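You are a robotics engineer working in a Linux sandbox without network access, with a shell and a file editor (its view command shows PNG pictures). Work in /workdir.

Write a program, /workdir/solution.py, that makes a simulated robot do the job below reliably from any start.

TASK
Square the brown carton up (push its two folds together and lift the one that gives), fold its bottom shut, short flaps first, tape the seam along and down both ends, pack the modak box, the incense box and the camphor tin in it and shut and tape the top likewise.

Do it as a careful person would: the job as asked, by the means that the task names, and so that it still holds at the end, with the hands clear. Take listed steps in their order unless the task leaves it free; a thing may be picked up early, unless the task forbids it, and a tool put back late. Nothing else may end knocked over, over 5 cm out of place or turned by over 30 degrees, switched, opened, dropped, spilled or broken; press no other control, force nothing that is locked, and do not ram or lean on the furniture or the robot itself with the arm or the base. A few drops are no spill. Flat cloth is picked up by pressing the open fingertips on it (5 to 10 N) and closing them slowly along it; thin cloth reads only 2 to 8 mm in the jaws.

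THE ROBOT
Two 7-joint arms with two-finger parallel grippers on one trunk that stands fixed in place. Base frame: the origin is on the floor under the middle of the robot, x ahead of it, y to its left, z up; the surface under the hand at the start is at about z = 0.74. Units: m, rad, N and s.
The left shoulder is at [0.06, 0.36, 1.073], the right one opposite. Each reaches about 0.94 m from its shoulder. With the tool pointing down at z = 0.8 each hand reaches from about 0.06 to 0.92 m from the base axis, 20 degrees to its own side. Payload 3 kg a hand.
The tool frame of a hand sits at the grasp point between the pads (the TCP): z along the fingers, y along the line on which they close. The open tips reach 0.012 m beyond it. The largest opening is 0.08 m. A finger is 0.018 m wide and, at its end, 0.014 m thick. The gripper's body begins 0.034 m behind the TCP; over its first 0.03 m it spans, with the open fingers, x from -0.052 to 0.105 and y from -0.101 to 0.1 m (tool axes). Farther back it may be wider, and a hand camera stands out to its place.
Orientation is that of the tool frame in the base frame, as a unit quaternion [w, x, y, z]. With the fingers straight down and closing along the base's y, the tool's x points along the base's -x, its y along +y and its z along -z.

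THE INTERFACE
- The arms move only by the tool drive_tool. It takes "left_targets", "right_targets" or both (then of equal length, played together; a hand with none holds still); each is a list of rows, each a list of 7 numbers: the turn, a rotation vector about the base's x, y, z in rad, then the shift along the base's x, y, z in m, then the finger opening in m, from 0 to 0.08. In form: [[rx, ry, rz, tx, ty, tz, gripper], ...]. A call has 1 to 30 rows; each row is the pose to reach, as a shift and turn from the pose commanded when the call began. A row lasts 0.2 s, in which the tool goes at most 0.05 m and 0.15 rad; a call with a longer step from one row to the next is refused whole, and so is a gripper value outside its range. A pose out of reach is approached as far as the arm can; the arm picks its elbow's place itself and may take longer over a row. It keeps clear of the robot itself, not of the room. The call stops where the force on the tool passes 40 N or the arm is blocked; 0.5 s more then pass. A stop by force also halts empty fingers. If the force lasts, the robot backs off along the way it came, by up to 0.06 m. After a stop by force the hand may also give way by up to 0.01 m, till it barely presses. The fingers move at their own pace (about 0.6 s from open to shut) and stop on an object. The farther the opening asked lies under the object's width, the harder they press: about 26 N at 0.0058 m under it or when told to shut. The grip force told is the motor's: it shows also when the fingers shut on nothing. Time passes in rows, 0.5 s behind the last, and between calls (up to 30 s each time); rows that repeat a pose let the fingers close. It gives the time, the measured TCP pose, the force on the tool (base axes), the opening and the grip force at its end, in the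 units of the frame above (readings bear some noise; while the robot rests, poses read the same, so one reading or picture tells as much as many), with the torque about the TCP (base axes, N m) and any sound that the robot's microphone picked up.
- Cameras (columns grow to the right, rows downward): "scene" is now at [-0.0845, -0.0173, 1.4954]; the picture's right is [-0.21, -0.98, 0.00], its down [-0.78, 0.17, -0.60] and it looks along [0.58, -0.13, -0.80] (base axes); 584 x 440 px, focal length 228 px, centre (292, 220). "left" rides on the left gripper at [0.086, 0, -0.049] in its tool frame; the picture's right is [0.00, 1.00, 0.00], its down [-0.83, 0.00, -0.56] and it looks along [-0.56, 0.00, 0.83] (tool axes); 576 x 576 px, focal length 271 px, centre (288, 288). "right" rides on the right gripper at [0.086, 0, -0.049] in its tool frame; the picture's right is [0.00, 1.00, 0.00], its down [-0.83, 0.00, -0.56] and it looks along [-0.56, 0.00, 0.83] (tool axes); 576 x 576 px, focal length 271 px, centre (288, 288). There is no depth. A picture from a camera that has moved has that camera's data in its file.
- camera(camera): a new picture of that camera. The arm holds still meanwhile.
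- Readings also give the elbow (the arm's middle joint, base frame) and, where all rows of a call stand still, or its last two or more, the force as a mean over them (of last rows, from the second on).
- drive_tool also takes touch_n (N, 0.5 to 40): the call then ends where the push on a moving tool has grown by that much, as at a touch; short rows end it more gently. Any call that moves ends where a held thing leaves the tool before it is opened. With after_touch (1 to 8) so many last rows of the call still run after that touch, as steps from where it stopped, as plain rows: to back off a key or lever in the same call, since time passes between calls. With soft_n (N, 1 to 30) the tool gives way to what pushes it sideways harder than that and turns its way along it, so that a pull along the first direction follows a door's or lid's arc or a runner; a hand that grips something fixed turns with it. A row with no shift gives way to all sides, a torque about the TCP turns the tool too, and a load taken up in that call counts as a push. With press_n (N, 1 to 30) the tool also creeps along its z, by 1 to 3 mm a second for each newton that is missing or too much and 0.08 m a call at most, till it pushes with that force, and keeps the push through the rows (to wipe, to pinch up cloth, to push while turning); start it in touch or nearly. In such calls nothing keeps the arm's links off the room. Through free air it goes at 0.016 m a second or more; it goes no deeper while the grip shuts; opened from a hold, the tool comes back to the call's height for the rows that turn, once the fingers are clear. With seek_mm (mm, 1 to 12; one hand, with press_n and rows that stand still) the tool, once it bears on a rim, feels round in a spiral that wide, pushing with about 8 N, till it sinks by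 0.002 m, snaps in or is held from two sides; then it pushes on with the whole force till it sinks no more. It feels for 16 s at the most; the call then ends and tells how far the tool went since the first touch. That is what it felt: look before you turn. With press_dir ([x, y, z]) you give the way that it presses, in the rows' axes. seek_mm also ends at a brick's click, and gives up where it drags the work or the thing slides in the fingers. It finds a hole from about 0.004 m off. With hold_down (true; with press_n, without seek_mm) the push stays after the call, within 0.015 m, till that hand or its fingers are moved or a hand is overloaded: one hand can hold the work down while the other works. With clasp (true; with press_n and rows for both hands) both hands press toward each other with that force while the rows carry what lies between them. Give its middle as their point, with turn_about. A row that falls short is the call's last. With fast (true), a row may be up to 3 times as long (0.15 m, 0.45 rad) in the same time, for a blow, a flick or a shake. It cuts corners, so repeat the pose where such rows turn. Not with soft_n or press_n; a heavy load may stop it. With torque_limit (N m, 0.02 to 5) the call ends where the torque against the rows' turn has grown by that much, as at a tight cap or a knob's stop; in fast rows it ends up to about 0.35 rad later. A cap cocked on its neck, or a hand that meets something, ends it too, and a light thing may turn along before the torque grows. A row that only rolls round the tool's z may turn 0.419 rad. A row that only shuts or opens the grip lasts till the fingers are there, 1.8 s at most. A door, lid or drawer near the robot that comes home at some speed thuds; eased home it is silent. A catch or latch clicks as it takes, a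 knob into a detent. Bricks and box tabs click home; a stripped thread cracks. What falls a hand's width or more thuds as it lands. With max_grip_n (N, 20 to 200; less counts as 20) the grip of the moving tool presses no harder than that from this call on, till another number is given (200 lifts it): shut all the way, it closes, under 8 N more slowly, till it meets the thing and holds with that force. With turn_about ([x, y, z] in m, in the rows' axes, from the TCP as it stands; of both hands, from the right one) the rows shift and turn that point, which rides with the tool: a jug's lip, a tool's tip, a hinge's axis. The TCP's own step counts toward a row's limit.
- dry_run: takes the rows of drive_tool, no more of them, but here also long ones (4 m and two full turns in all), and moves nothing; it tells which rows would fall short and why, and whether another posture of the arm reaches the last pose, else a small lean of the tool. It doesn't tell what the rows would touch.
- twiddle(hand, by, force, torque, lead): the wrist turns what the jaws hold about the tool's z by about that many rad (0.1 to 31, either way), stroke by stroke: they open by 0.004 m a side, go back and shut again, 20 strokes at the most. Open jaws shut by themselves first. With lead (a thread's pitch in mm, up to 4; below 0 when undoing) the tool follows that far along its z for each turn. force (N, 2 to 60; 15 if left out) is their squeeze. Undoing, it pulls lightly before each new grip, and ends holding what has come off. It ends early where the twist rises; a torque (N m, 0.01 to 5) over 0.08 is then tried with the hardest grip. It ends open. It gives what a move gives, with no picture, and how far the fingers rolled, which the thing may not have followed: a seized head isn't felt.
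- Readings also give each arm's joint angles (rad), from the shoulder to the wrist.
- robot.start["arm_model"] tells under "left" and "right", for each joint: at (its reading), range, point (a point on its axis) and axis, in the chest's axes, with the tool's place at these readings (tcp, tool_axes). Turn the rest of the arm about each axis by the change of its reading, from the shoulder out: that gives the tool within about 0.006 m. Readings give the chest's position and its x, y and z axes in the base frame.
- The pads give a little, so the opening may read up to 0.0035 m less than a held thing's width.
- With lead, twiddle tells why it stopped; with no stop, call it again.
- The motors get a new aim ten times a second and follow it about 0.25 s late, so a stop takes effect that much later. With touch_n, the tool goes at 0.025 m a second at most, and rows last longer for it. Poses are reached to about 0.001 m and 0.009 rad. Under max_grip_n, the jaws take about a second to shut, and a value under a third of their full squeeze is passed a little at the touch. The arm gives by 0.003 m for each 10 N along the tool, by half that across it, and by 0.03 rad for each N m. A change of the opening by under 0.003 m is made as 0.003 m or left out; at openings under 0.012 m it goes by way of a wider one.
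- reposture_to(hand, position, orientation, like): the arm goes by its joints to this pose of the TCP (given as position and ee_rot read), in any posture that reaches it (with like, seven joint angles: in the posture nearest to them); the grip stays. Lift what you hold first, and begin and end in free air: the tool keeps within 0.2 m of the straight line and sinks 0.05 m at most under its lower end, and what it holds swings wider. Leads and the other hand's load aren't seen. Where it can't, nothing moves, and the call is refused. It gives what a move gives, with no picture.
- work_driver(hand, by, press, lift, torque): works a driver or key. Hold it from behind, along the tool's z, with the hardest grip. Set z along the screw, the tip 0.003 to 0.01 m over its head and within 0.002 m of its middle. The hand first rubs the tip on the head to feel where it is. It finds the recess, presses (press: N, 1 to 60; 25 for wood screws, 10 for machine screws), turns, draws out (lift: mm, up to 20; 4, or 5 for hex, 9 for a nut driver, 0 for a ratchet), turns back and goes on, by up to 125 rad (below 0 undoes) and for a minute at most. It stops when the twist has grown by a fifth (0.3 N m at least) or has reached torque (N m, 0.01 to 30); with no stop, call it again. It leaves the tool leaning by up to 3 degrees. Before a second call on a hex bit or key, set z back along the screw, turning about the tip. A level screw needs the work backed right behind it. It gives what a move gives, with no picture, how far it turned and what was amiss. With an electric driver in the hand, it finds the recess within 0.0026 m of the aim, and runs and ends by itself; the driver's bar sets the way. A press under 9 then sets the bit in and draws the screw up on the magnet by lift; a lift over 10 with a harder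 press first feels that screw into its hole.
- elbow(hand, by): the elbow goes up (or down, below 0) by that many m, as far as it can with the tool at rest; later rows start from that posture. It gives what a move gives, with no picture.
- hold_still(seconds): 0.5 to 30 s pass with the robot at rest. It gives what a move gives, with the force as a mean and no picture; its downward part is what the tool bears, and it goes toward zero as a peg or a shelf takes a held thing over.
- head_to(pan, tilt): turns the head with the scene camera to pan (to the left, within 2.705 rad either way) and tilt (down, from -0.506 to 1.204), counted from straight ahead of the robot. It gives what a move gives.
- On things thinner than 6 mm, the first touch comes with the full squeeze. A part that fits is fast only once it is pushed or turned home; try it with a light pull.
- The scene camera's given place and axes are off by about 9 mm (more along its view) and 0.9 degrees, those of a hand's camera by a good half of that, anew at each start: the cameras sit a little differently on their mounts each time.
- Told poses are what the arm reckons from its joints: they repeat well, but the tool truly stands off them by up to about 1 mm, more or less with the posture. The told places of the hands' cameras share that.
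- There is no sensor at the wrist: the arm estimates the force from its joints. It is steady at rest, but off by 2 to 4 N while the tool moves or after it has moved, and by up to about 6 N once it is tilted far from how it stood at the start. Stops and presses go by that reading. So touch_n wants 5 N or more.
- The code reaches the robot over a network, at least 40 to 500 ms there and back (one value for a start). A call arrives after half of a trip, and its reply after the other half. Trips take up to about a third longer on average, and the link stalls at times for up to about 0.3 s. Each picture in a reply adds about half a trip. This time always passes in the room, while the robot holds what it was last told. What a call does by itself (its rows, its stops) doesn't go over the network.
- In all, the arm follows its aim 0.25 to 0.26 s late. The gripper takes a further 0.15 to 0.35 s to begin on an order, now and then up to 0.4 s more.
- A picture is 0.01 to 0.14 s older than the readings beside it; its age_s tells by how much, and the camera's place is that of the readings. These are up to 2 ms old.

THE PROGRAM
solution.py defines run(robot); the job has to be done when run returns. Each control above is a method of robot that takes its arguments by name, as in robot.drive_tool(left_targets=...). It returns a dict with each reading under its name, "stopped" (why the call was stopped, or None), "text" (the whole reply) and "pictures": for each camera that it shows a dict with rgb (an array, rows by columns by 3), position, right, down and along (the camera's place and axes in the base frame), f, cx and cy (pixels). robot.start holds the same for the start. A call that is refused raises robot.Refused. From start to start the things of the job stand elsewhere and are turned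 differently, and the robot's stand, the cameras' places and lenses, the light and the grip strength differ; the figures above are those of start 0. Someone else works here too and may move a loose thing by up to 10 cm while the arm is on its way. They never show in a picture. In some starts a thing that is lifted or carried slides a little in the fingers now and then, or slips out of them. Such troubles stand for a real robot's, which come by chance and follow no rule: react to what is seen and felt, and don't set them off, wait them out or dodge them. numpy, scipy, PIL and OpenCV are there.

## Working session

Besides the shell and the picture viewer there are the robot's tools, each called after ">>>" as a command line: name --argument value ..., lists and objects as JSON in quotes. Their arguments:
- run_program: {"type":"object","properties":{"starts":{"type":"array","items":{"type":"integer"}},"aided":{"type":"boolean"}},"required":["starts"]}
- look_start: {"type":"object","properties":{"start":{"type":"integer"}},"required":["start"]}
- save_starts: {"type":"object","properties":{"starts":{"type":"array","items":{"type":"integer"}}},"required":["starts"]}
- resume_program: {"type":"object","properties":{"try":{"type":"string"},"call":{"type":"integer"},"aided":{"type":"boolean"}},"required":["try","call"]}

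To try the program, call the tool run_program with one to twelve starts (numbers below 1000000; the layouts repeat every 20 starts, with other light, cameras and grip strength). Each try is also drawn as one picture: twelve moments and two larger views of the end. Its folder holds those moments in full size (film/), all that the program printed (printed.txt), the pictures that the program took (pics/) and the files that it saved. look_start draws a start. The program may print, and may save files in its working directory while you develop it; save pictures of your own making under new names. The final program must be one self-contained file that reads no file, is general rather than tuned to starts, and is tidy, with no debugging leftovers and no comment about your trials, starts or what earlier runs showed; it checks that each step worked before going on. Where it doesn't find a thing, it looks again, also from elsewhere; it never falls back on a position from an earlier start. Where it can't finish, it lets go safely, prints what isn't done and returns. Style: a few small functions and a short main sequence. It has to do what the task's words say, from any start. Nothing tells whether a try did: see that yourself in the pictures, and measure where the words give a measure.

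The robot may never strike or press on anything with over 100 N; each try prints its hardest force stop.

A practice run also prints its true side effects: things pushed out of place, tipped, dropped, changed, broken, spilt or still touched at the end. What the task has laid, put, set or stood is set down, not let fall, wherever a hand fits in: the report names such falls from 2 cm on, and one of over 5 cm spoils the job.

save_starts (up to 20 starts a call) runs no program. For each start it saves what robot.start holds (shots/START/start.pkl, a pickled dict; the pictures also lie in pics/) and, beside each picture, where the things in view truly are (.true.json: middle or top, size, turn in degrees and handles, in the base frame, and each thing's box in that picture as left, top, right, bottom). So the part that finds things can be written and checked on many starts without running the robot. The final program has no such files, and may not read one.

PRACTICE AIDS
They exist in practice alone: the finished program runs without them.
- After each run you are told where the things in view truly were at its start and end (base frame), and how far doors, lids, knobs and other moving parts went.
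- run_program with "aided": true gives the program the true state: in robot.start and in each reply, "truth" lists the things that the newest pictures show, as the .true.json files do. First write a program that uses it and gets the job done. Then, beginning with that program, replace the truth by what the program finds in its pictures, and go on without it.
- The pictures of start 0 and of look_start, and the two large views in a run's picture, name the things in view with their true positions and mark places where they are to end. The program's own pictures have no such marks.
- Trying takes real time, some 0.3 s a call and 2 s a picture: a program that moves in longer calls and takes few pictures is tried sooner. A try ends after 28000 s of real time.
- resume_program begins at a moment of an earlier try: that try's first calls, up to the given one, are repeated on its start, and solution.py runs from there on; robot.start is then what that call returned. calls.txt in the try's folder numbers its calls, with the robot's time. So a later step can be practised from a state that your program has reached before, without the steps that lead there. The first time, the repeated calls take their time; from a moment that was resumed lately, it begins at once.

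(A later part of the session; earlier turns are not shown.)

View /workdir/pics/a.png

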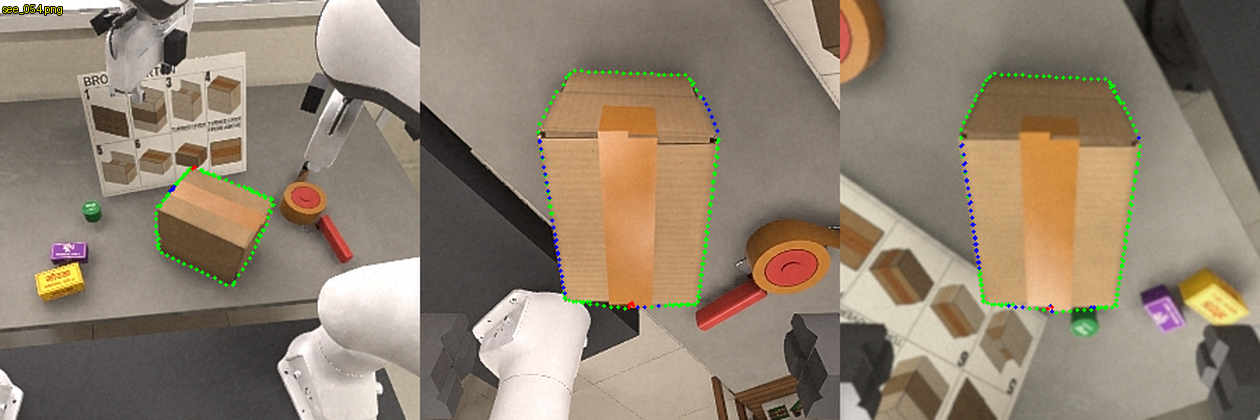

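```bash
cd /workdir/dev; ls; wc -l core.py see.py eyes.py job.py dbg.py tail.py; cat build.sh part.sh; cat core.py
```

```text
_part.py
build.sh
caps.py
col.py
core.py
dbg.py
e1.py
e10.py
e11.py
e12.py
e13.py
e14.py
e15.py
e16.py
e17.py
e18.py
e19.py
e2.py
e20.py
e21.py
e22.py
e3.py
e4.py
e5.py
e6.py
e7.py
e8.py
e9.py
eyes.py
eyes0.py
geo.py
job.py
k2.py
k3.py
k4.py
k5.py
k6.py
kin.py
lay2.py
layouts.py
lg.sh
lib.py
m1.py
m2.py
m3.py
m4.py
m5.py
m6.py
m7.py
m8.py
m9.py
mock.py
mont.py
part.sh
rp.py
rp1.py
rp2.py
rp3.py
sc.py
see.py
tail.py
teyes.py
tl.sh
vc.py
vd.py
vs.py
vt.py
  186 core.py
  157 see.py
  139 eyes.py
  456 job.py
   91 dbg.py
    4 tail.py
 1033 total
#!/bin/bash
cd /workdir/dev; cat "$@" > ../solution.py; python3 -m py_compile ../solution.py
#!/bin/bash
# part.sh run_for_mounts 'body'
cd /workdir/dev
M=$(python3 -c "import glob,json;print(json.load(open(sorted(glob.glob('/workdir/runs/$1/see_*.json'))[0]))['mounts'])")
cat > _part.py <<EOT
def run(robot):
    job=Job(Spy(robot)); rig=job.rig; eyes=job.eyes; pic=lambda c='scene':rig.robot.camera(camera=c)
    for m,v in zip(eyes.mounts.values(),$M): m[:]=v
    for h in HANDS:
        if rig.now[h+'_grasp_force']>5: rig.aim[h][2]=SHUT
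    try:
$(echo "$2" | sed 's/^/        /')
    except Trouble as e: print('TROUBLE',e); pic(); pic('left'); pic('right')
EOT
./build.sh core.py see.py eyes.py job.py dbg.py _part.py
"""Erect a flat carton, tape its bottom, pack three goods in it and tape its top."""
from contextlib import suppress

import cv2
import numpy as np
from scipy.optimize import least_squares
from scipy.spatial.transform import Rotation

X, Y, Z = np.eye(3)
HANDS = ("left", "right")
TABLE = 0.74
TIP = np.array([0, 0, 0.0107])      # the fingertips' end in the tool frame
OPEN, SHUT = 0.08, 0.0
CLEAR = 0.29                        # fingertips this far over the table pass over everything

# The carton: half lengths of its walls, and heights over the table.
LONG, SHORT, SKIN, FLAP = 0.1015, 0.072, 0.0018, 0.07
FLAT_TOP, UPTURNED_TOP, UPRIGHT_TOP = 0.013, 0.167, 0.098
TAPING_YAW = -33                    # the heading at which the right arm can run the whole seam


class Trouble(Exception):
    """A step did not work out."""


class OutOfReach(Trouble):
    """An arm got only near a pose."""


def vec(*values):
    return np.array(values, float)


def sin(degrees):
    return np.sin(np.radians(degrees))


def cos(degrees):
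    return np.cos(np.radians(degrees))


def rot(axis, degrees):
    return Rotation.from_rotvec(axis * np.radians(degrees)).as_matrix()


def rotvec(matrix):
    return Rotation.from_matrix(matrix).as_rotvec()


def down(yaw):
    """Fingers straight down; at yaw 0 they close along y and the camera is toward -x."""
    return rot(Z, yaw) @ np.diag([-1.0, 1.0, -1.0])


class Place:
    """A frame with an upright z: a thing's middle, its heading and a reference height."""

    def __init__(self, x, y, yaw=0.0, z=TABLE):
        self.x, self.y, self.yaw, self.z = x, y, yaw, z
        self.origin, self.axes = vec(x, y, z), rot(Z, yaw)

    def raised(self, height):
        return Place(self.x, self.y, self.yaw, self.z + height)

    def turned(self, degrees):
        return Place(self.x, self.y, self.yaw + degrees, self.z)

    def toward(self, other, share):
        mix = (1 - share) * vec(self.x, self.y, self.yaw) + share * vec(other.x, other.y, other.yaw)
        return Place(*mix, self.z)

    def gap(self, other):
        return np.hypot(self.x - other.x, self.y - other.y)

    def point(self, x, y, h):
        return self.origin + self.axes @ vec(x, y, h)

    def tool(self, x, y, h, turn, grip=None):
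        """The hand's pose with its grasp point there."""
        return self.point(x, y, h), self.axes @ turn, grip

    def tip(self, x, y, h, turn, grip=None):
        """The hand's pose with its fingertips there."""
        return self.point(x, y, h) - self.axes @ turn @ TIP, self.axes @ turn, grip


REST = {"left": (vec(0.42, 0.20, 1.08), down(-60), [0.5, -0.48, -0.07, 2.53, -0.03, 1.09, -0.6]),
        "right": (vec(0.42, -0.52, 1.08), down(60), [-0.1, -0.5, -0.25, 2.52, -0.15, 1.1, -1.3])}


class Rig:
    """The robot, moved by absolute poses."""

    def __init__(self, robot):
        self.robot, self.now = robot, robot.start
        self.aim = {hand: [*self.pose(hand), min(OPEN, max(SHUT, self.width(hand)))] for hand in HANDS}
        self.heard = []

    def pose(self, hand):
        w, x, y, z = self.now[hand + "_ee_rot"]
        return vec(*self.now[hand + "_position"]), Rotation.from_quat([x, y, z, w]).as_matrix()

    def force(self, hand):
        return vec(*self.now[hand + "_contact_force"])

    def torque(self, hand):
        return vec(*self.now[hand + "_ft_torque"])

    def width(self, hand):
        return self.now[hand + "_gripper_width"]

    def holds(self, hand):
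        """Whether the fingers press on something thicker than card."""
        return self.now[hand + "_grasp_force"] > 5 and self.width(hand) > 0.015

    def rows(self, paths, step, about):
        """Cut the hands' waypoints into rows that are played together."""
        rows, last = {hand: [] for hand in paths}, {hand: self.aim[hand] for hand in paths}
        for i in range(max(map(len, paths.values()))):
            goal = {hand: [old if new is None else new for old, new in zip(last[hand], path[min(i, len(path) - 1)])]
                    for hand, path in paths.items()}
            turn = {hand: rotvec(goal[hand][1] @ last[hand][1].T) for hand in paths}
            count = max(max(np.linalg.norm(goal[hand][0] - last[hand][0]) / step,
                            np.linalg.norm(turn[hand]) / 0.12, 1) for hand in paths)
            for share in np.linspace(0, 1, int(np.ceil(count)) + 1)[1:]:
                for hand in paths:
                    (p0, r0, _), (p1, r1, grip) = last[hand], goal[hand]
                    r = Rotation.from_rotvec(share * turn[hand]).as_matrix() @ r0
                    rows[hand].append([(1 - share) * (p0 + r0 @ about) + share * (p1 + r1 @ about) - r @ about, r, grip])
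            last = goal
        return rows

    def move(self, step=0.04, about=TIP, **paths):
        """Take the named hands through (position, orientation, opening) waypoints; None keeps a value.

        The point `about` of the tool goes in straight lines.
        """
        rows = self.rows({hand: path if isinstance(path, list) else [path] for hand, path in paths.items()}, step, about)
        for first in range(0, len(next(iter(rows.values()))), 30):
            batch = {hand: rows[hand][first:first + 30] for hand in rows}
            order = {hand + "_targets": [[*rotvec(r @ self.aim[hand][1].T).tolist(), *(p - self.aim[hand][0]).tolist(), float(grip)]
                                         for p, r, grip in batch[hand]] for hand in rows}
            self.now = self.robot.drive_tool(**order)
            self.aim.update({hand: batch[hand][-1] for hand in rows})
            self.take_in()

    def take_in(self):
        """Note the last reply's sounds, and raise if the move fell short."""
        for line in self.now["text"].split("\n"):
            if line.startswith("heard"):
                self.heard += line.partition(":")[2].replace(",", " ").split()
        if self.now["stopped"] or "out of reach" in self.now["text"]:
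            self.aim = {hand: [*self.pose(hand), self.aim[hand][2]] for hand in HANDS}
            raise Trouble(self.now["stopped"]) if self.now["stopped"] else OutOfReach("a pose is out of reach")

    def grip(self, **openings):
        self.move(**{hand: (None, None, opening) for hand, opening in openings.items()})

    def lift(self, step=0.04, **shifts):
        self.move(step, **{hand: (self.aim[hand][0] + shift, None, None) for hand, shift in shifts.items()})

    def rest(self, *hands):
        """Rise, then go to the waiting places in the arms' usual postures."""
        hands = hands or HANDS
        with suppress(OutOfReach):
            self.lift(**{hand: Z * max(0, TABLE + CLEAR + 0.02 - self.aim[hand][0][2]) for hand in hands})
        for hand in hands:
            position, turn, joints = REST[hand]
            x, y, z, w = Rotation.from_matrix(turn).as_quat().tolist()
            try:
                self.now = self.robot.reposture_to(hand=hand, position=position.tolist(), orientation=[w, x, y, z], like=joints)
                self.aim[hand][:2] = position, turn
                self.take_in()
            except self.robot.Refused:
                self.move(**{hand: (position, turn, None)})

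    def bear(self, **newtons):
        """Trim the named hands' heights until they press down with about those forces."""
        for _ in range(6):
            excess = {hand: self.force(hand)[2] - push for hand, push in newtons.items()}
            if max(map(abs, excess.values())) < 3:
                return
            self.lift(**{hand: Z * np.clip(e * 0.0003, -0.004, 0.004) for hand, e in excess.items()})
        raise Trouble("the hand finds nothing to press on")
```

```bash
cd /workdir/dev; cat job.py
```

```text
def slide(rig, start, goal, top):
    """Press both hands on the carton's top and slide it over the table."""
    def both(share, h, span=0.085):
        place = start.toward(goal, share).turned(-min(start.yaw, goal.yaw))
        return {"left": place.tip(0, span, h, rot(X, -10) @ down(-90), SHUT),
                "right": place.tip(0, -span, h, rot(X, 10) @ down(90), SHUT)}

    rig.move(**both(0, max(0.2, top + 0.1), 0.11))
    rig.move(**both(0, top + 0.05))
    rig.move(0.01, **both(0, top))
    rig.bear(left=10, right=10)
    sunk = {hand: rig.aim[hand][0] - both(0, top)[hand][0] for hand in HANDS}
    way = [both(share, top) for share in np.linspace(0, 1, 7)[1:]]
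    rig.move(0.008, **{hand: [(w[hand][0] + sunk[hand], w[hand][1], None) for w in way] for hand in HANDS})
    rig.move(0.015, **both(1, top + 0.06))


def square_up(rig, flat):
    """Push the two folds together and lift the right one until the walls stand square."""
    def poses(angle, squeeze):
        wall = vec(0, -cos(angle), sin(angle))
        heel = vec(0, 0.03 + 0.14 * cos(angle), 0.004)
        fold = heel - 0.2 * Y + 0.14 * wall
        right = fold + vec(0, squeeze - 0.009 - 0.0035 * sin(angle), 0.005 - 0.012 * np.clip((angle - 30) / 50, 0, 1))
        lean = rot(X, -np.clip(0.7 * (angle - 35), 0, 40)) @ down(-90)
        left = (heel + wall * 0.032 * np.clip((angle - 35) / 55, 0, 1) / sin(angle)
                + vec(0, sin(angle), cos(angle)) * 0.0035 * min(1, angle / 35)
                - vec(0, squeeze, 0.002) - lean @ vec(-0.009, 0, 0.012))
        return flat.tool(*left, lean, 0.05), flat.tool(*right, down(90), 0.05)

    def play(path, step=0.006):
        left, right = zip(*(poses(*point) for point in path))
        rig.move(step, left=list(left), right=list(right))

    for h, step in ((CLEAR, 0.04), (0.07, 0.04), (0.014, 0.015)):
        rig.move(step, left=flat.tool(0, 0.191, h, down(-90), 0.05), right=flat.tool(0, -0.191, h, down(90), 0.05))
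    squeeze = 0.005
    for _ in range(4):
        play([(2, squeeze)])
        push = (rig.force("left") - rig.force("right")) @ flat.axes[:, 1] / 2
        if push > 23:
            break
        squeeze += min(0.005, (27 - push) * 0.0004)
    else:
        raise Trouble("the carton's folds do not bear on the fingers")
    play([(angle, squeeze * np.clip(1.5 - angle / 20, 0.09, 1)) for angle in (3, 4, 5, 6, 8, *range(10, 87, 4))])
    play([(angle, 0) for angle in range(80, 39, -8)] + [(38, -0.012)])
    rig.lift(left=0.2 * Z + 0.02 * Y, right=0.15 * Z)


def stand_upturned(rig, lying, spot):
    """Take the opened carton by its upper bottom flap and stand it on the spot, bottom up."""
    edge = vec(-0.049, 0.153 - 0.141 * cos(lying.angle), 0.011 + 0.141 * sin(lying.angle))

    def turn(pitch):
        return rot(Y, pitch - 90) @ rot(X, -np.clip((-0.13 - spot.y) * 170, 0, 26)) @ down(-90)

    def at_flap(back, h):
        return lying.tool(*(edge + h * Z - rot(Y, 30) @ X * 0.058 - turn(30)[:, 2] * back), turn(30), OPEN)

    rig.rest("right")
    rig.move(left=[lying.tool(-0.1, 0.13, 0.3, turn(60), OPEN), at_flap(0.06, 0.044), at_flap(0.05, -0.006)])
    rig.move(0.015, left=at_flap(0, -0.006))
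    rig.move(left=[(None, None, 0.04), (*at_flap(0, 0)[:2], 0.02), (None, None, SHUT)])
    rig.grip(left=SHUT)
    check_card(rig, "left")
    rig.move(0.02, left=[at_flap(0, 0.04)[:2] + (None,), lying.tool(-0.06, 0.053, 0.23, turn(55)), spot.tool(0.05, 0.022, 0.28, turn(90))])
    rig.move(0.008, left=spot.tool(0.05, 0.022, 0.229, turn(90)))
    rig.grip(left=0.04)
    rig.move(0.02, left=(rig.aim["left"][0] - 0.06 * turn(90)[:, 2], None, None))


def check_card(rig, *hands):
    for hand in hands:
        if not 0.0015 < rig.width(hand) < 0.009:
            raise Trouble(f"the {hand} hand has no flap between its fingers")


def set_square(rig, box):
    """Shear the standing carton well past square by two of its flaps, so that it springs back to square."""
    def pinch(side, angle, h=0.228, grip=None):
        turn = rot(X, -30 * side) @ down(-90 * side)
        return box.tool(side * SHORT * sin(angle), side * (0.081 - SHORT * cos(angle)), h, turn, grip)

    def play(step, angles, *how):
        rig.move(step, left=[pinch(1, a, *how) for a in angles], right=[pinch(-1, a, *how) for a in angles])

    beyond = 142 if box.angle < 75 else 142 + (90 - box.angle) if box.angle < 90 else 44
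    play(0.04, [box.angle], 0.28, 0.05)
    play(0.01, [box.angle])
    rig.grip(left=SHUT, right=SHUT)
    check_card(rig, *HANDS)
    play(0.006, np.linspace(box.angle, beyond, 13)[1:], 0.232)
    play(0.006, np.linspace(beyond, 90 + (beyond - 90) / 13, 7)[1:], 0.232)
    rig.grip(left=0.04, right=0.04)
    rig.lift(left=vec(0, 0.03, 0.08), right=vec(0, -0.03, 0.08))


def fold_short_flaps(rig, top):
    """Fold both short flaps in at once, so that the pushes cancel."""
    def pose(side, reach, h):
        return top.tool(-0.02, side * reach, h - 0.004, rot(X, -42 * side) @ down(0), SHUT)

    def play(step, *points):
        rig.move(step, left=[pose(1, *point) for point in points], right=[pose(-1, *point) for point in points])

    angles = np.linspace(0, 102, 8)
    play(0.04, (0.14, 0.14), (0.128, 0.05))
    play(0.01, *((0.1 - r * sin(a) + 0.014 * cos(a), r * cos(a) + 0.014 * sin(a))
                 for a, r in zip(angles, np.interp(angles, (30, 120), (0.045, 0.03)))))
    play(0.015, (0.12, 0.07))
    play(0.04, (0.16, 0.15))


def fold_long_flaps(rig, top, standing):
    """The right hand holds down what is folded already; the left folds the near long flap, then the far one."""
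    pushing, between = rot(X, -80) @ down(90), rot(X, -45) @ down(0)

    def hold(x, y, h, lean):
        return top.tip(x, y, h, rot(Y, -lean) @ down(180), OPEN)

    def pinch(angle, out=0.0, grip=None):
        return top.tool(-SHORT + 0.05 * sin(angle), 0.088 + out, 0.05 * cos(angle), rot(Y, angle) @ rot(X, -85) @ down(90), grip)

    def push(angle, r):
        return top.tip(SHORT - r * sin(angle) + 0.018 * cos(angle), 0.075, r * cos(angle) + 0.01 * sin(angle), pushing)

    rig.move(left=[top.tip(-0.04, 0.2, 0.16, between, 0.05), pinch(standing, 0.05)],
             right=[top.tip(0.03, -0.08, 0.14, down(90), OPEN), hold(0.03, 0, 0.11, 5)])
    rig.move(0.015, left=pinch(standing), right=hold(0.03, 0, -0.009, 5))
    rig.grip(left=SHUT)
    check_card(rig, "left")
    rig.move(0.01, left=[pinch(a) for a in np.linspace(standing, 35, 8)])
    rig.move(0.01, left=[pinch(45), pinch(55), pinch(62)], right=hold(0.035, 0, -0.001, 5))
    rig.move(0.015, right=[hold(0.035, -0.02, 0.055, 5), hold(-0.025, -0.025, 0.055, 15), hold(-0.025, -0.025, 0.03, 15)])
    rig.grip(left=0.014)
    rig.move(0.01, left=pinch(62, 0.04))
    rig.move(0.006, right=hold(-0.03, -0.025, 0.004, 15))
    rig.bear(right=18)
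    rig.move(left=[pinch(20, 0.06, SHUT), top.tip(0.11, 0.15, 0.03, pushing)])
    rig.move(0.01, left=[push(a, r) for a, r in ((-60, 0.045), (-30, 0.05), (0, 0.055), (15, 0.052), (30, 0.048),
                                                   (45, 0.044), (60, 0.04), (75, 0.037), (96, 0.035))])
    rig.move(0.015, left=[push(60, 0.04), push(30, 0.055), top.tip(0.07, 0.14, 0.07, pushing)])
    rig.move(0.015, right=[hold(-0.04, -0.025, 0.03, 15), hold(-0.055, -0.025, 0.08, 5)])
    rig.move(left=top.tip(0, 0.2, 0.15, between), right=top.tip(0, -0.1, 0.15, down(90)))


GUN_GRIP = rot(Y, -23) @ down(0)            # the hand in the gun's frame, whose x runs along the handle
ROLLER = vec(0.195, -0.034, 0)              # from the grasp point, in the gun's frame


def take_gun(rig, gun):
    rig.move(right=[gun.tool(0.03, 0, 0.24, down(0), 0.06), gun.tool(0, 0, 0.08, rot(Y, -8) @ down(0))])
    rig.move(0.015, right=gun.tool(0, 0, 0.029, GUN_GRIP))
    rig.grip(right=SHUT)
    rig.move(0.02, right=[gun.tool(0.01, 0, 0.045, GUN_GRIP), gun.tool(0.07, 0, 0.12, GUN_GRIP), gun.tool(0.07, 0, 0.3, down(0))])
    if not rig.holds("right"):
        raise Trouble("the tape gun is not in the hand")


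def lay_gun(rig, gun):
    rig.move(right=[gun.tool(0.07, 0, 0.33, down(0)), gun.tool(0.07, 0, 0.12, GUN_GRIP), gun.tool(0.01, 0, 0.045, GUN_GRIP)])
    rig.move(0.006, right=gun.tool(0, 0, 0.03, GUN_GRIP))
    rig.grip(right=0.06)
    rig.move(right=[gun.tool(0, 0, 0.08, rot(Y, -8) @ down(0)), gun.tool(0.03, 0, 0.24, down(0))])


class Stroke:
    """The gun's roller over a carton's seam: s along it from the middle to the right, h over the top."""

    def __init__(self, rig, top):
        self.rig, self.top, self.offset = rig, top, np.zeros(3)

    def roll(self, step, *points):
        """Go through (s, h, tilt) points, where tilt leans the handle forward."""
        path = []
        for s, h, tilt in points:
            axes = rot(X, tilt) @ np.column_stack([-Z, Y, X])
            path.append(self.top.tool(*(vec(0, -s, h) + self.offset - axes @ ROLLER), axes @ GUN_GRIP))
        self.rig.move(step, GUN_GRIP.T @ ROLLER, right=path)

    def twist(self):
        return self.rig.torque("right") @ self.top.axes[:, 0]

    def press(self, point, inward, twist):
        """From free air, shift the stroke inward until the card twists the hand by so much, or pries the jaws.

        Gives the way by which the gun then yields in the jaws.
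        """
        free, snug = self.twist(), self.rig.width("right")
        self.offset -= 0.002 * inward
        for _ in range(12):
            self.roll(0.003, point)
            lack, pried = abs(twist) - np.sign(twist) * (self.twist() - free), self.rig.width("right") - snug
            if abs(lack) < 0.12 or pried > 0.001:
                return inward * 10 * pried
            self.offset += inward * np.clip(lack * 0.007, -0.003, 0.003)
        raise Trouble("the roller does not find the carton")


def tape_seam(rig, top):
    """Roll tape up the left end, along the seam and down the right end, and cut it there."""
    stroke = Stroke(rig, top)
    astride, aside = rot(Z, -45) @ rot(Y, -30) @ down(0), rot(Y, -35) @ down(0)
    rig.move(left=top.tip(-0.14, 0.08, 0.17, astride, OPEN))
    stroke.roll(0.03, (0.05, 0.1, 0), (-0.14, 0.08, -15), (-0.145, -0.045, -15))
    rig.move(left=[top.tip(-0.05, -0.055, 0.12, astride), top.tip(0, -0.055, 0.06, astride)])
    rig.move(0.01, left=top.tip(0, -0.055, 0.001, astride))
    rig.bear(left=22)
    stroke.roll(0.005, (-0.122, -0.045, -15))
    yielded = stroke.press((-0.106, -0.045, -15), -Y, 0.9)
    stroke.roll(0.005, (-0.104, -0.03, -15), (-0.104, 0.005, -15))
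    stroke.offset -= yielded
    stroke.roll(0.003, (-0.106, 0.027, -15), (-0.098, 0.027, -15), (-0.098, 0.02, -15))
    stroke.press((-0.098, 0.0105, -15), -Z, -0.6)
    stroke.roll(0.005, (-0.075, 0.0105, -15))
    rig.move(0.005, left=top.tip(0, -0.055, 0.03, astride))
    rig.move(0.01, left=[top.tip(-0.055, -0.02, 0.03, aside), top.tip(-0.055, -0.02, 0.004, aside)])
    rig.bear(left=20)
    stroke.roll(0.008, (-0.05, 0.011, 10), (-0.01, 0.009, 46))
    stroke.roll(0.008, (0.1, 0.009, 46))
    stroke.roll(0.005, (0.135, 0.012, 46), (0.135, -0.005, 46), (0.123, -0.005, 46))
    stroke.press((0.112, -0.005, 46), Y, -0.72)
    stroke.roll(0.005, (0.1115, -0.046, 46))
    stroke.roll(0.005, (0.114, -0.046, 32))
    stroke.roll(0.005, (0.125, -0.04, 30), (0.16, -0.032, 25))
    stroke.roll(0.03, (0.18, 0.1, 10))
    rig.lift(0.02, left=0.06 * Z)
    rig.rest("left")


def turn_over(rig, box):
    """Clamp the carton by its ends, lift it, roll it half a turn and set it down."""
    def pose(side, roll, slope, h, gap, grip):
        turn = rot(Y, -roll) @ rot(X, -side * (90 - slope)) @ down(90 * side)
        return box.tip(0, side * (LONG + SKIN + gap + 0.0105 * abs(sin(slope))), h, turn, grip)

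    def play(step, *stages):
        """Each stage: the roll, the left and right hands' slopes and heights, and their gap to the walls."""
        rig.move(step, left=[pose(1, 0, ls, lh, gap, SHUT) for _, ls, lh, _, _, gap in stages],
                 right=[pose(-1, roll, rs, rh, gap, 0.06) for roll, _, _, rs, rh, gap in stages])

    rig.move(left=box.tip(0, 0.22, CLEAR, rot(X, -25) @ down(10)), right=box.tip(0, -0.2, CLEAR, rot(X, 25) @ down(-10)))
    play(0.04, (0, 45, 0.24, 45, 0.24, 0.07), (0, 25, 0.102, 12, 0.098, 0.018))
    gap = -0.004
    for _ in range(4):
        play(0.005, (0, 25, 0.102, 12, 0.098, gap))
        push = (rig.force("left") - rig.force("right")) @ box.axes[:, 1] / 2
        if push > 9:
            break
        gap -= (12 - push) * 0.0004
    else:
        raise Trouble("the carton's ends do not bear on the fingers")
    play(0.015, (0, 25, 0.184, 12, 0.18, gap), (0, 25, 0.175, 0, 0.18, gap))
    play(0.015, *((roll, 25, 0.175, 0, 0.18, gap) for roll in np.linspace(7.5, 180, 24)))
    play(0.015, (180, 13, 0.175, 0, 0.18, gap), (180, 13, 0.175, -53, 0.18, gap))
    play(0.012, (180, 13, 0.085, -53, 0.09, gap))
    play(0.004, (180, 13, 0.069, -53, 0.074, gap))
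    play(0.015, (180, 13, 0.069, -53, 0.074, 0.003), (180, 20, 0.1, -50, 0.1, 0.015))
    play(0.03, (180, 45, 0.24, -50, 0.24, 0.07))


def spread_long_flaps(rig, top):
    """Bend both long flaps outward at once, to let the hand into the carton."""
    def pose(side, reach, h, aside=0.042):
        return top.tip(-side * reach, side * aside, h, rot(X, -20 * side) @ down(-90 * side), SHUT)

    def arc(side):
        return [pose(side, SHORT + r * sin(a) - 0.014 * cos(a), r * cos(a) + 0.003 * sin(a))
                for a, r in ((-8, 0.055), (0, 0.055), (15, 0.055), (30, 0.052), (45, 0.048), (60, 0.044), (75, 0.04), (98, 0.04))]

    rig.move(left=[pose(1, 0.05, 0.17, 0.1), pose(1, 0.05, 0.1)], right=[pose(-1, 0.05, 0.17, 0.1), pose(-1, 0.05, 0.1)])
    rig.move(0.01, left=arc(1), right=arc(-1))
    rig.move(0.02, left=pose(1, 0.1, 0.08), right=pose(-1, 0.1, 0.08))
    rig.move(left=pose(1, 0.06, 0.17, 0.1), right=pose(-1, 0.06, 0.17, 0.1))


# Per thing: how deep it is gripped, and where along the carton it goes.
GOODS = {"modak box": (0.009, -0.043), "incense box": (0.02, -0.043), "camphor tin": (0.008, 0.043)}


def pack(rig, name, thing, box):
    """Take a thing by its top and lower it into the carton until the hand rests on the long flaps."""
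    (_, width, height), (depth, along) = SIZES[name], GOODS[name]
    rig.move(left=thing.tip(0, 0, 0.06, down(0), width + 0.014))
    rig.grip(left=width + 0.014)
    rig.move(0.012, left=thing.tip(0, 0, height - depth, down(0)))
    rig.grip(left=SHUT)
    rig.move(left=thing.tip(0, 0, 0.25, down(0)))
    if abs(rig.width("left") - width) > 0.005:
        raise Trouble(f"the {name} is not in the hand")
    turn = down(-90 if along < 0 else -250)
    rig.move(left=[box.tip(0, along / 2, 0.25, down(-90 if along < 0 else -170)), box.tip(0, along, 0.25, turn), box.tip(0, along, 0.12, turn)])
    rig.move(0.008, left=box.tip(0, along, 0.049, turn))
    rig.grip(left=width + 0.008)
    rig.move(0.02, left=box.tip(0, along, 0.25, turn))


def lay_out(places):
    """Where the carton is opened, stands and is taped, and where the gun waits: clear of all things and on the table."""
    corners = {name: np.concatenate(placed(KINDS[name][0], place.x, place.y, place.yaw)) for name, place in places.items()}
    near, far = min(points[:, 0].min() for points in corners.values()), corners["flat carton"][:, 0].max()
    left, right = min(corners[name][:, 1].min() for name in GOODS), corners["tape gun"][:, 1].max() + 0.022
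    x, y = max(near + 0.1, np.clip(far - 0.12, 0.44, 0.46)), min(-0.12, max(left - 0.21, (left + right) / 2 - 0.02))
    gun = places["tape gun"]
    return (Place(max(x, 0.46), y), Place(x, y),
            Place(max(near + 0.05, np.clip(far - 0.2, 0.38, 0.42)), np.clip(y, -0.2, -0.17), TAPING_YAW),
            Place(gun.x, gun.y - np.clip(right - y + 0.26, 0, 0.04), gun.yaw))


def closing(top, standing):
    """The carton's states from open to taped: the height of its top, its shear and its upper flaps' folds."""
    return [(top, 0, standing, standing, 0, 0), (top, 0, standing, standing, 53, 53), (top, 0, 50, standing, 88, 88),
            (top, 0, 50, 50, 88, 88), (top, 0, 90, 90, 90, 90)]


BOTTOM, TOP = closing(UPTURNED_TOP, 0), closing(UPRIGHT_TOP, -49)
ERECTING = [(FLAT_TOP, 2), (FLAT_TOP, 38), (UPTURNED_TOP, -52, 0, 0, 0, 0), BOTTOM[0]]
TURNING = [BOTTOM[4], (UPRIGHT_TOP, 0, 0, 0, 0, 0), TOP[0]]


class Job:
    """Each step judges the carton as last seen: it gives True when nothing is left to do, else it does the next thing."""

    def __init__(self, robot):
        self.rig = Rig(robot)
        self.eyes = Eyes(self.rig)
        self.box = self.expected = self.thing = None

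    def complete(self, step, states, *arguments):
        """Act and look in turn until the step is done; after a mishap, get the hands clear and go on from what is seen."""
        mishaps = []
        for _ in range(10):
            self.expected = self.box
            try:
                if step(*arguments):
                    return
            except (Trouble, self.rig.robot.Refused) as trouble:
                mishaps.append(str(trouble))
                note("MISHAP", trouble)
                self.let_go()
                if len(mishaps) > 3:
                    break
            if states:
                self.box = self.eyes.carton(self.expected, states)
        raise Trouble("; ".join(mishaps) or "it does not come right")

    def let_go(self):
        """Put back what the hands carry, open them and get them clear."""
        rig = self.rig
        if rig.holds("right"):
            rig.lift(0.01, left=0.1 * Z, right=0.1 * Z)
            rig.rest("left")
            lay_gun(rig, self.gun_spot)
        if rig.holds("left"):
            place, h = self.thing
            rig.lift(0.02, left=Z * max(0, TABLE + 0.26 - rig.aim["left"][0][2]))
            rig.move(left=[place.tip(0, 0, 0.25, down(-100)), place.tip(0, 0, 0.25, down(0)), place.tip(0, 0, 0.07, down(0))])
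            rig.move(0.008, left=place.tip(0, 0, h + 0.002, down(0)))
        rig.grip(**{hand: min(OPEN, rig.width(hand) + 0.014) for hand in HANDS})
        rig.rest()

    def survey(self):
        self.rig.rest()
        self.eyes.calibrate()
        places = {name: self.eyes.find(name) for name in KINDS}
        self.flat_spot, self.spot, self.taping_spot, self.gun_spot = lay_out(places)
        self.gun_home = places["tape gun"]
        self.box = self.eyes.carton(places["flat carton"], ERECTING[:1])
        return True

    def slide_to(self, goal):
        self.expected = goal
        slide(self.rig, self.box, goal, self.box.top)

    def erect(self):
        box = self.box
        if box.top != FLAT_TOP:
            if abs(box.angle - 90) < 4:
                return True
            set_square(self.rig, box)
        elif box.angle > 25:
            self.expected = self.spot
            stand_upturned(self.rig, box, self.spot)
        elif box.at(self.flat_spot):
            self.expected = Place(box.x, box.y - 0.035, box.yaw)
            square_up(self.rig, box)
        else:
            self.slide_to(self.flat_spot)

    def fold(self):
        box = self.box
        near, far, left, right = box.folds
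        if min(near, far) > 30:
            return True
        if max(near, far) < 25 and min(left, right) < 30:
            fold_short_flaps(self.rig, box.raised(box.top))
        else:
            fold_long_flaps(self.rig, box.raised(box.top), near)

    def tape(self, gun_goal):
        box = self.box
        if box.seam_taped() and box.ends_taped():
            return True
        if box.at(self.taping_spot):
            take_gun(self.rig, self.eyes.close_in("right", "tape gun", 0.03, 0.12))
            tape_seam(self.rig, box.raised(box.top))
            lay_gun(self.rig, gun_goal)
        else:
            self.slide_to(self.taping_spot)

    def set_upright(self):
        box = self.box
        if box.top == UPRIGHT_TOP:
            if max(box.folds[:2]) < -30:
                return True
            spread_long_flaps(self.rig, box.raised(box.top))
        elif box.at(self.spot):
            turn_over(self.rig, box)
        else:
            self.slide_to(self.spot)

    def put_in(self, name):
        note("content", name, self.box.content(name) * 1e4)
        if self.box.content(name) > 0.3 * SIZES[name][0] * SIZES[name][1]:
            return True
        self.thing = self.eyes.close_in("left", name, 0, 0.08), SIZES[name][2] - GOODS[name][0]
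        pack(self.rig, name, self.thing[0], self.box)

    def tidy(self):
        self.rig.rest()
        gun = self.eyes.find("tape gun")
        if gun.gap(self.gun_home) < 0.025 and abs(gun.yaw - self.gun_home.yaw) < 15:
            return True
        take_gun(self.rig, self.eyes.close_in("right", "tape gun", 0.03, 0.12))
        lay_gun(self.rig, self.gun_home)


def run(robot):
    job = Job(robot)
    steps = {"find the things": lambda: job.complete(job.survey, None),
             "square up the carton": lambda: job.complete(job.erect, ERECTING),
             "fold the bottom": lambda: job.complete(job.fold, BOTTOM[:4]),
             "tape the bottom": lambda: job.complete(job.tape, BOTTOM[3:], job.gun_spot),
             "turn the carton over": lambda: job.complete(job.set_upright, TURNING),
             **{f"pack the {name}": lambda name=name: job.complete(job.put_in, TOP[:1], name) for name in GOODS},
             "fold the top": lambda: job.complete(job.fold, TOP[:4]),
             "tape the top": lambda: job.complete(job.tape, TOP[3:], job.gun_home),
             "put the tape gun back": lambda: job.complete(job.tidy, None)}
    for done, step in enumerate(steps.values()):
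        try:
            step()
        except (Trouble, robot.Refused) as trouble:
            print(f"Stopped: {trouble}. Not done: {', '.join(list(steps)[done:])}.")
            return
    print("The carton is packed and taped.")
```

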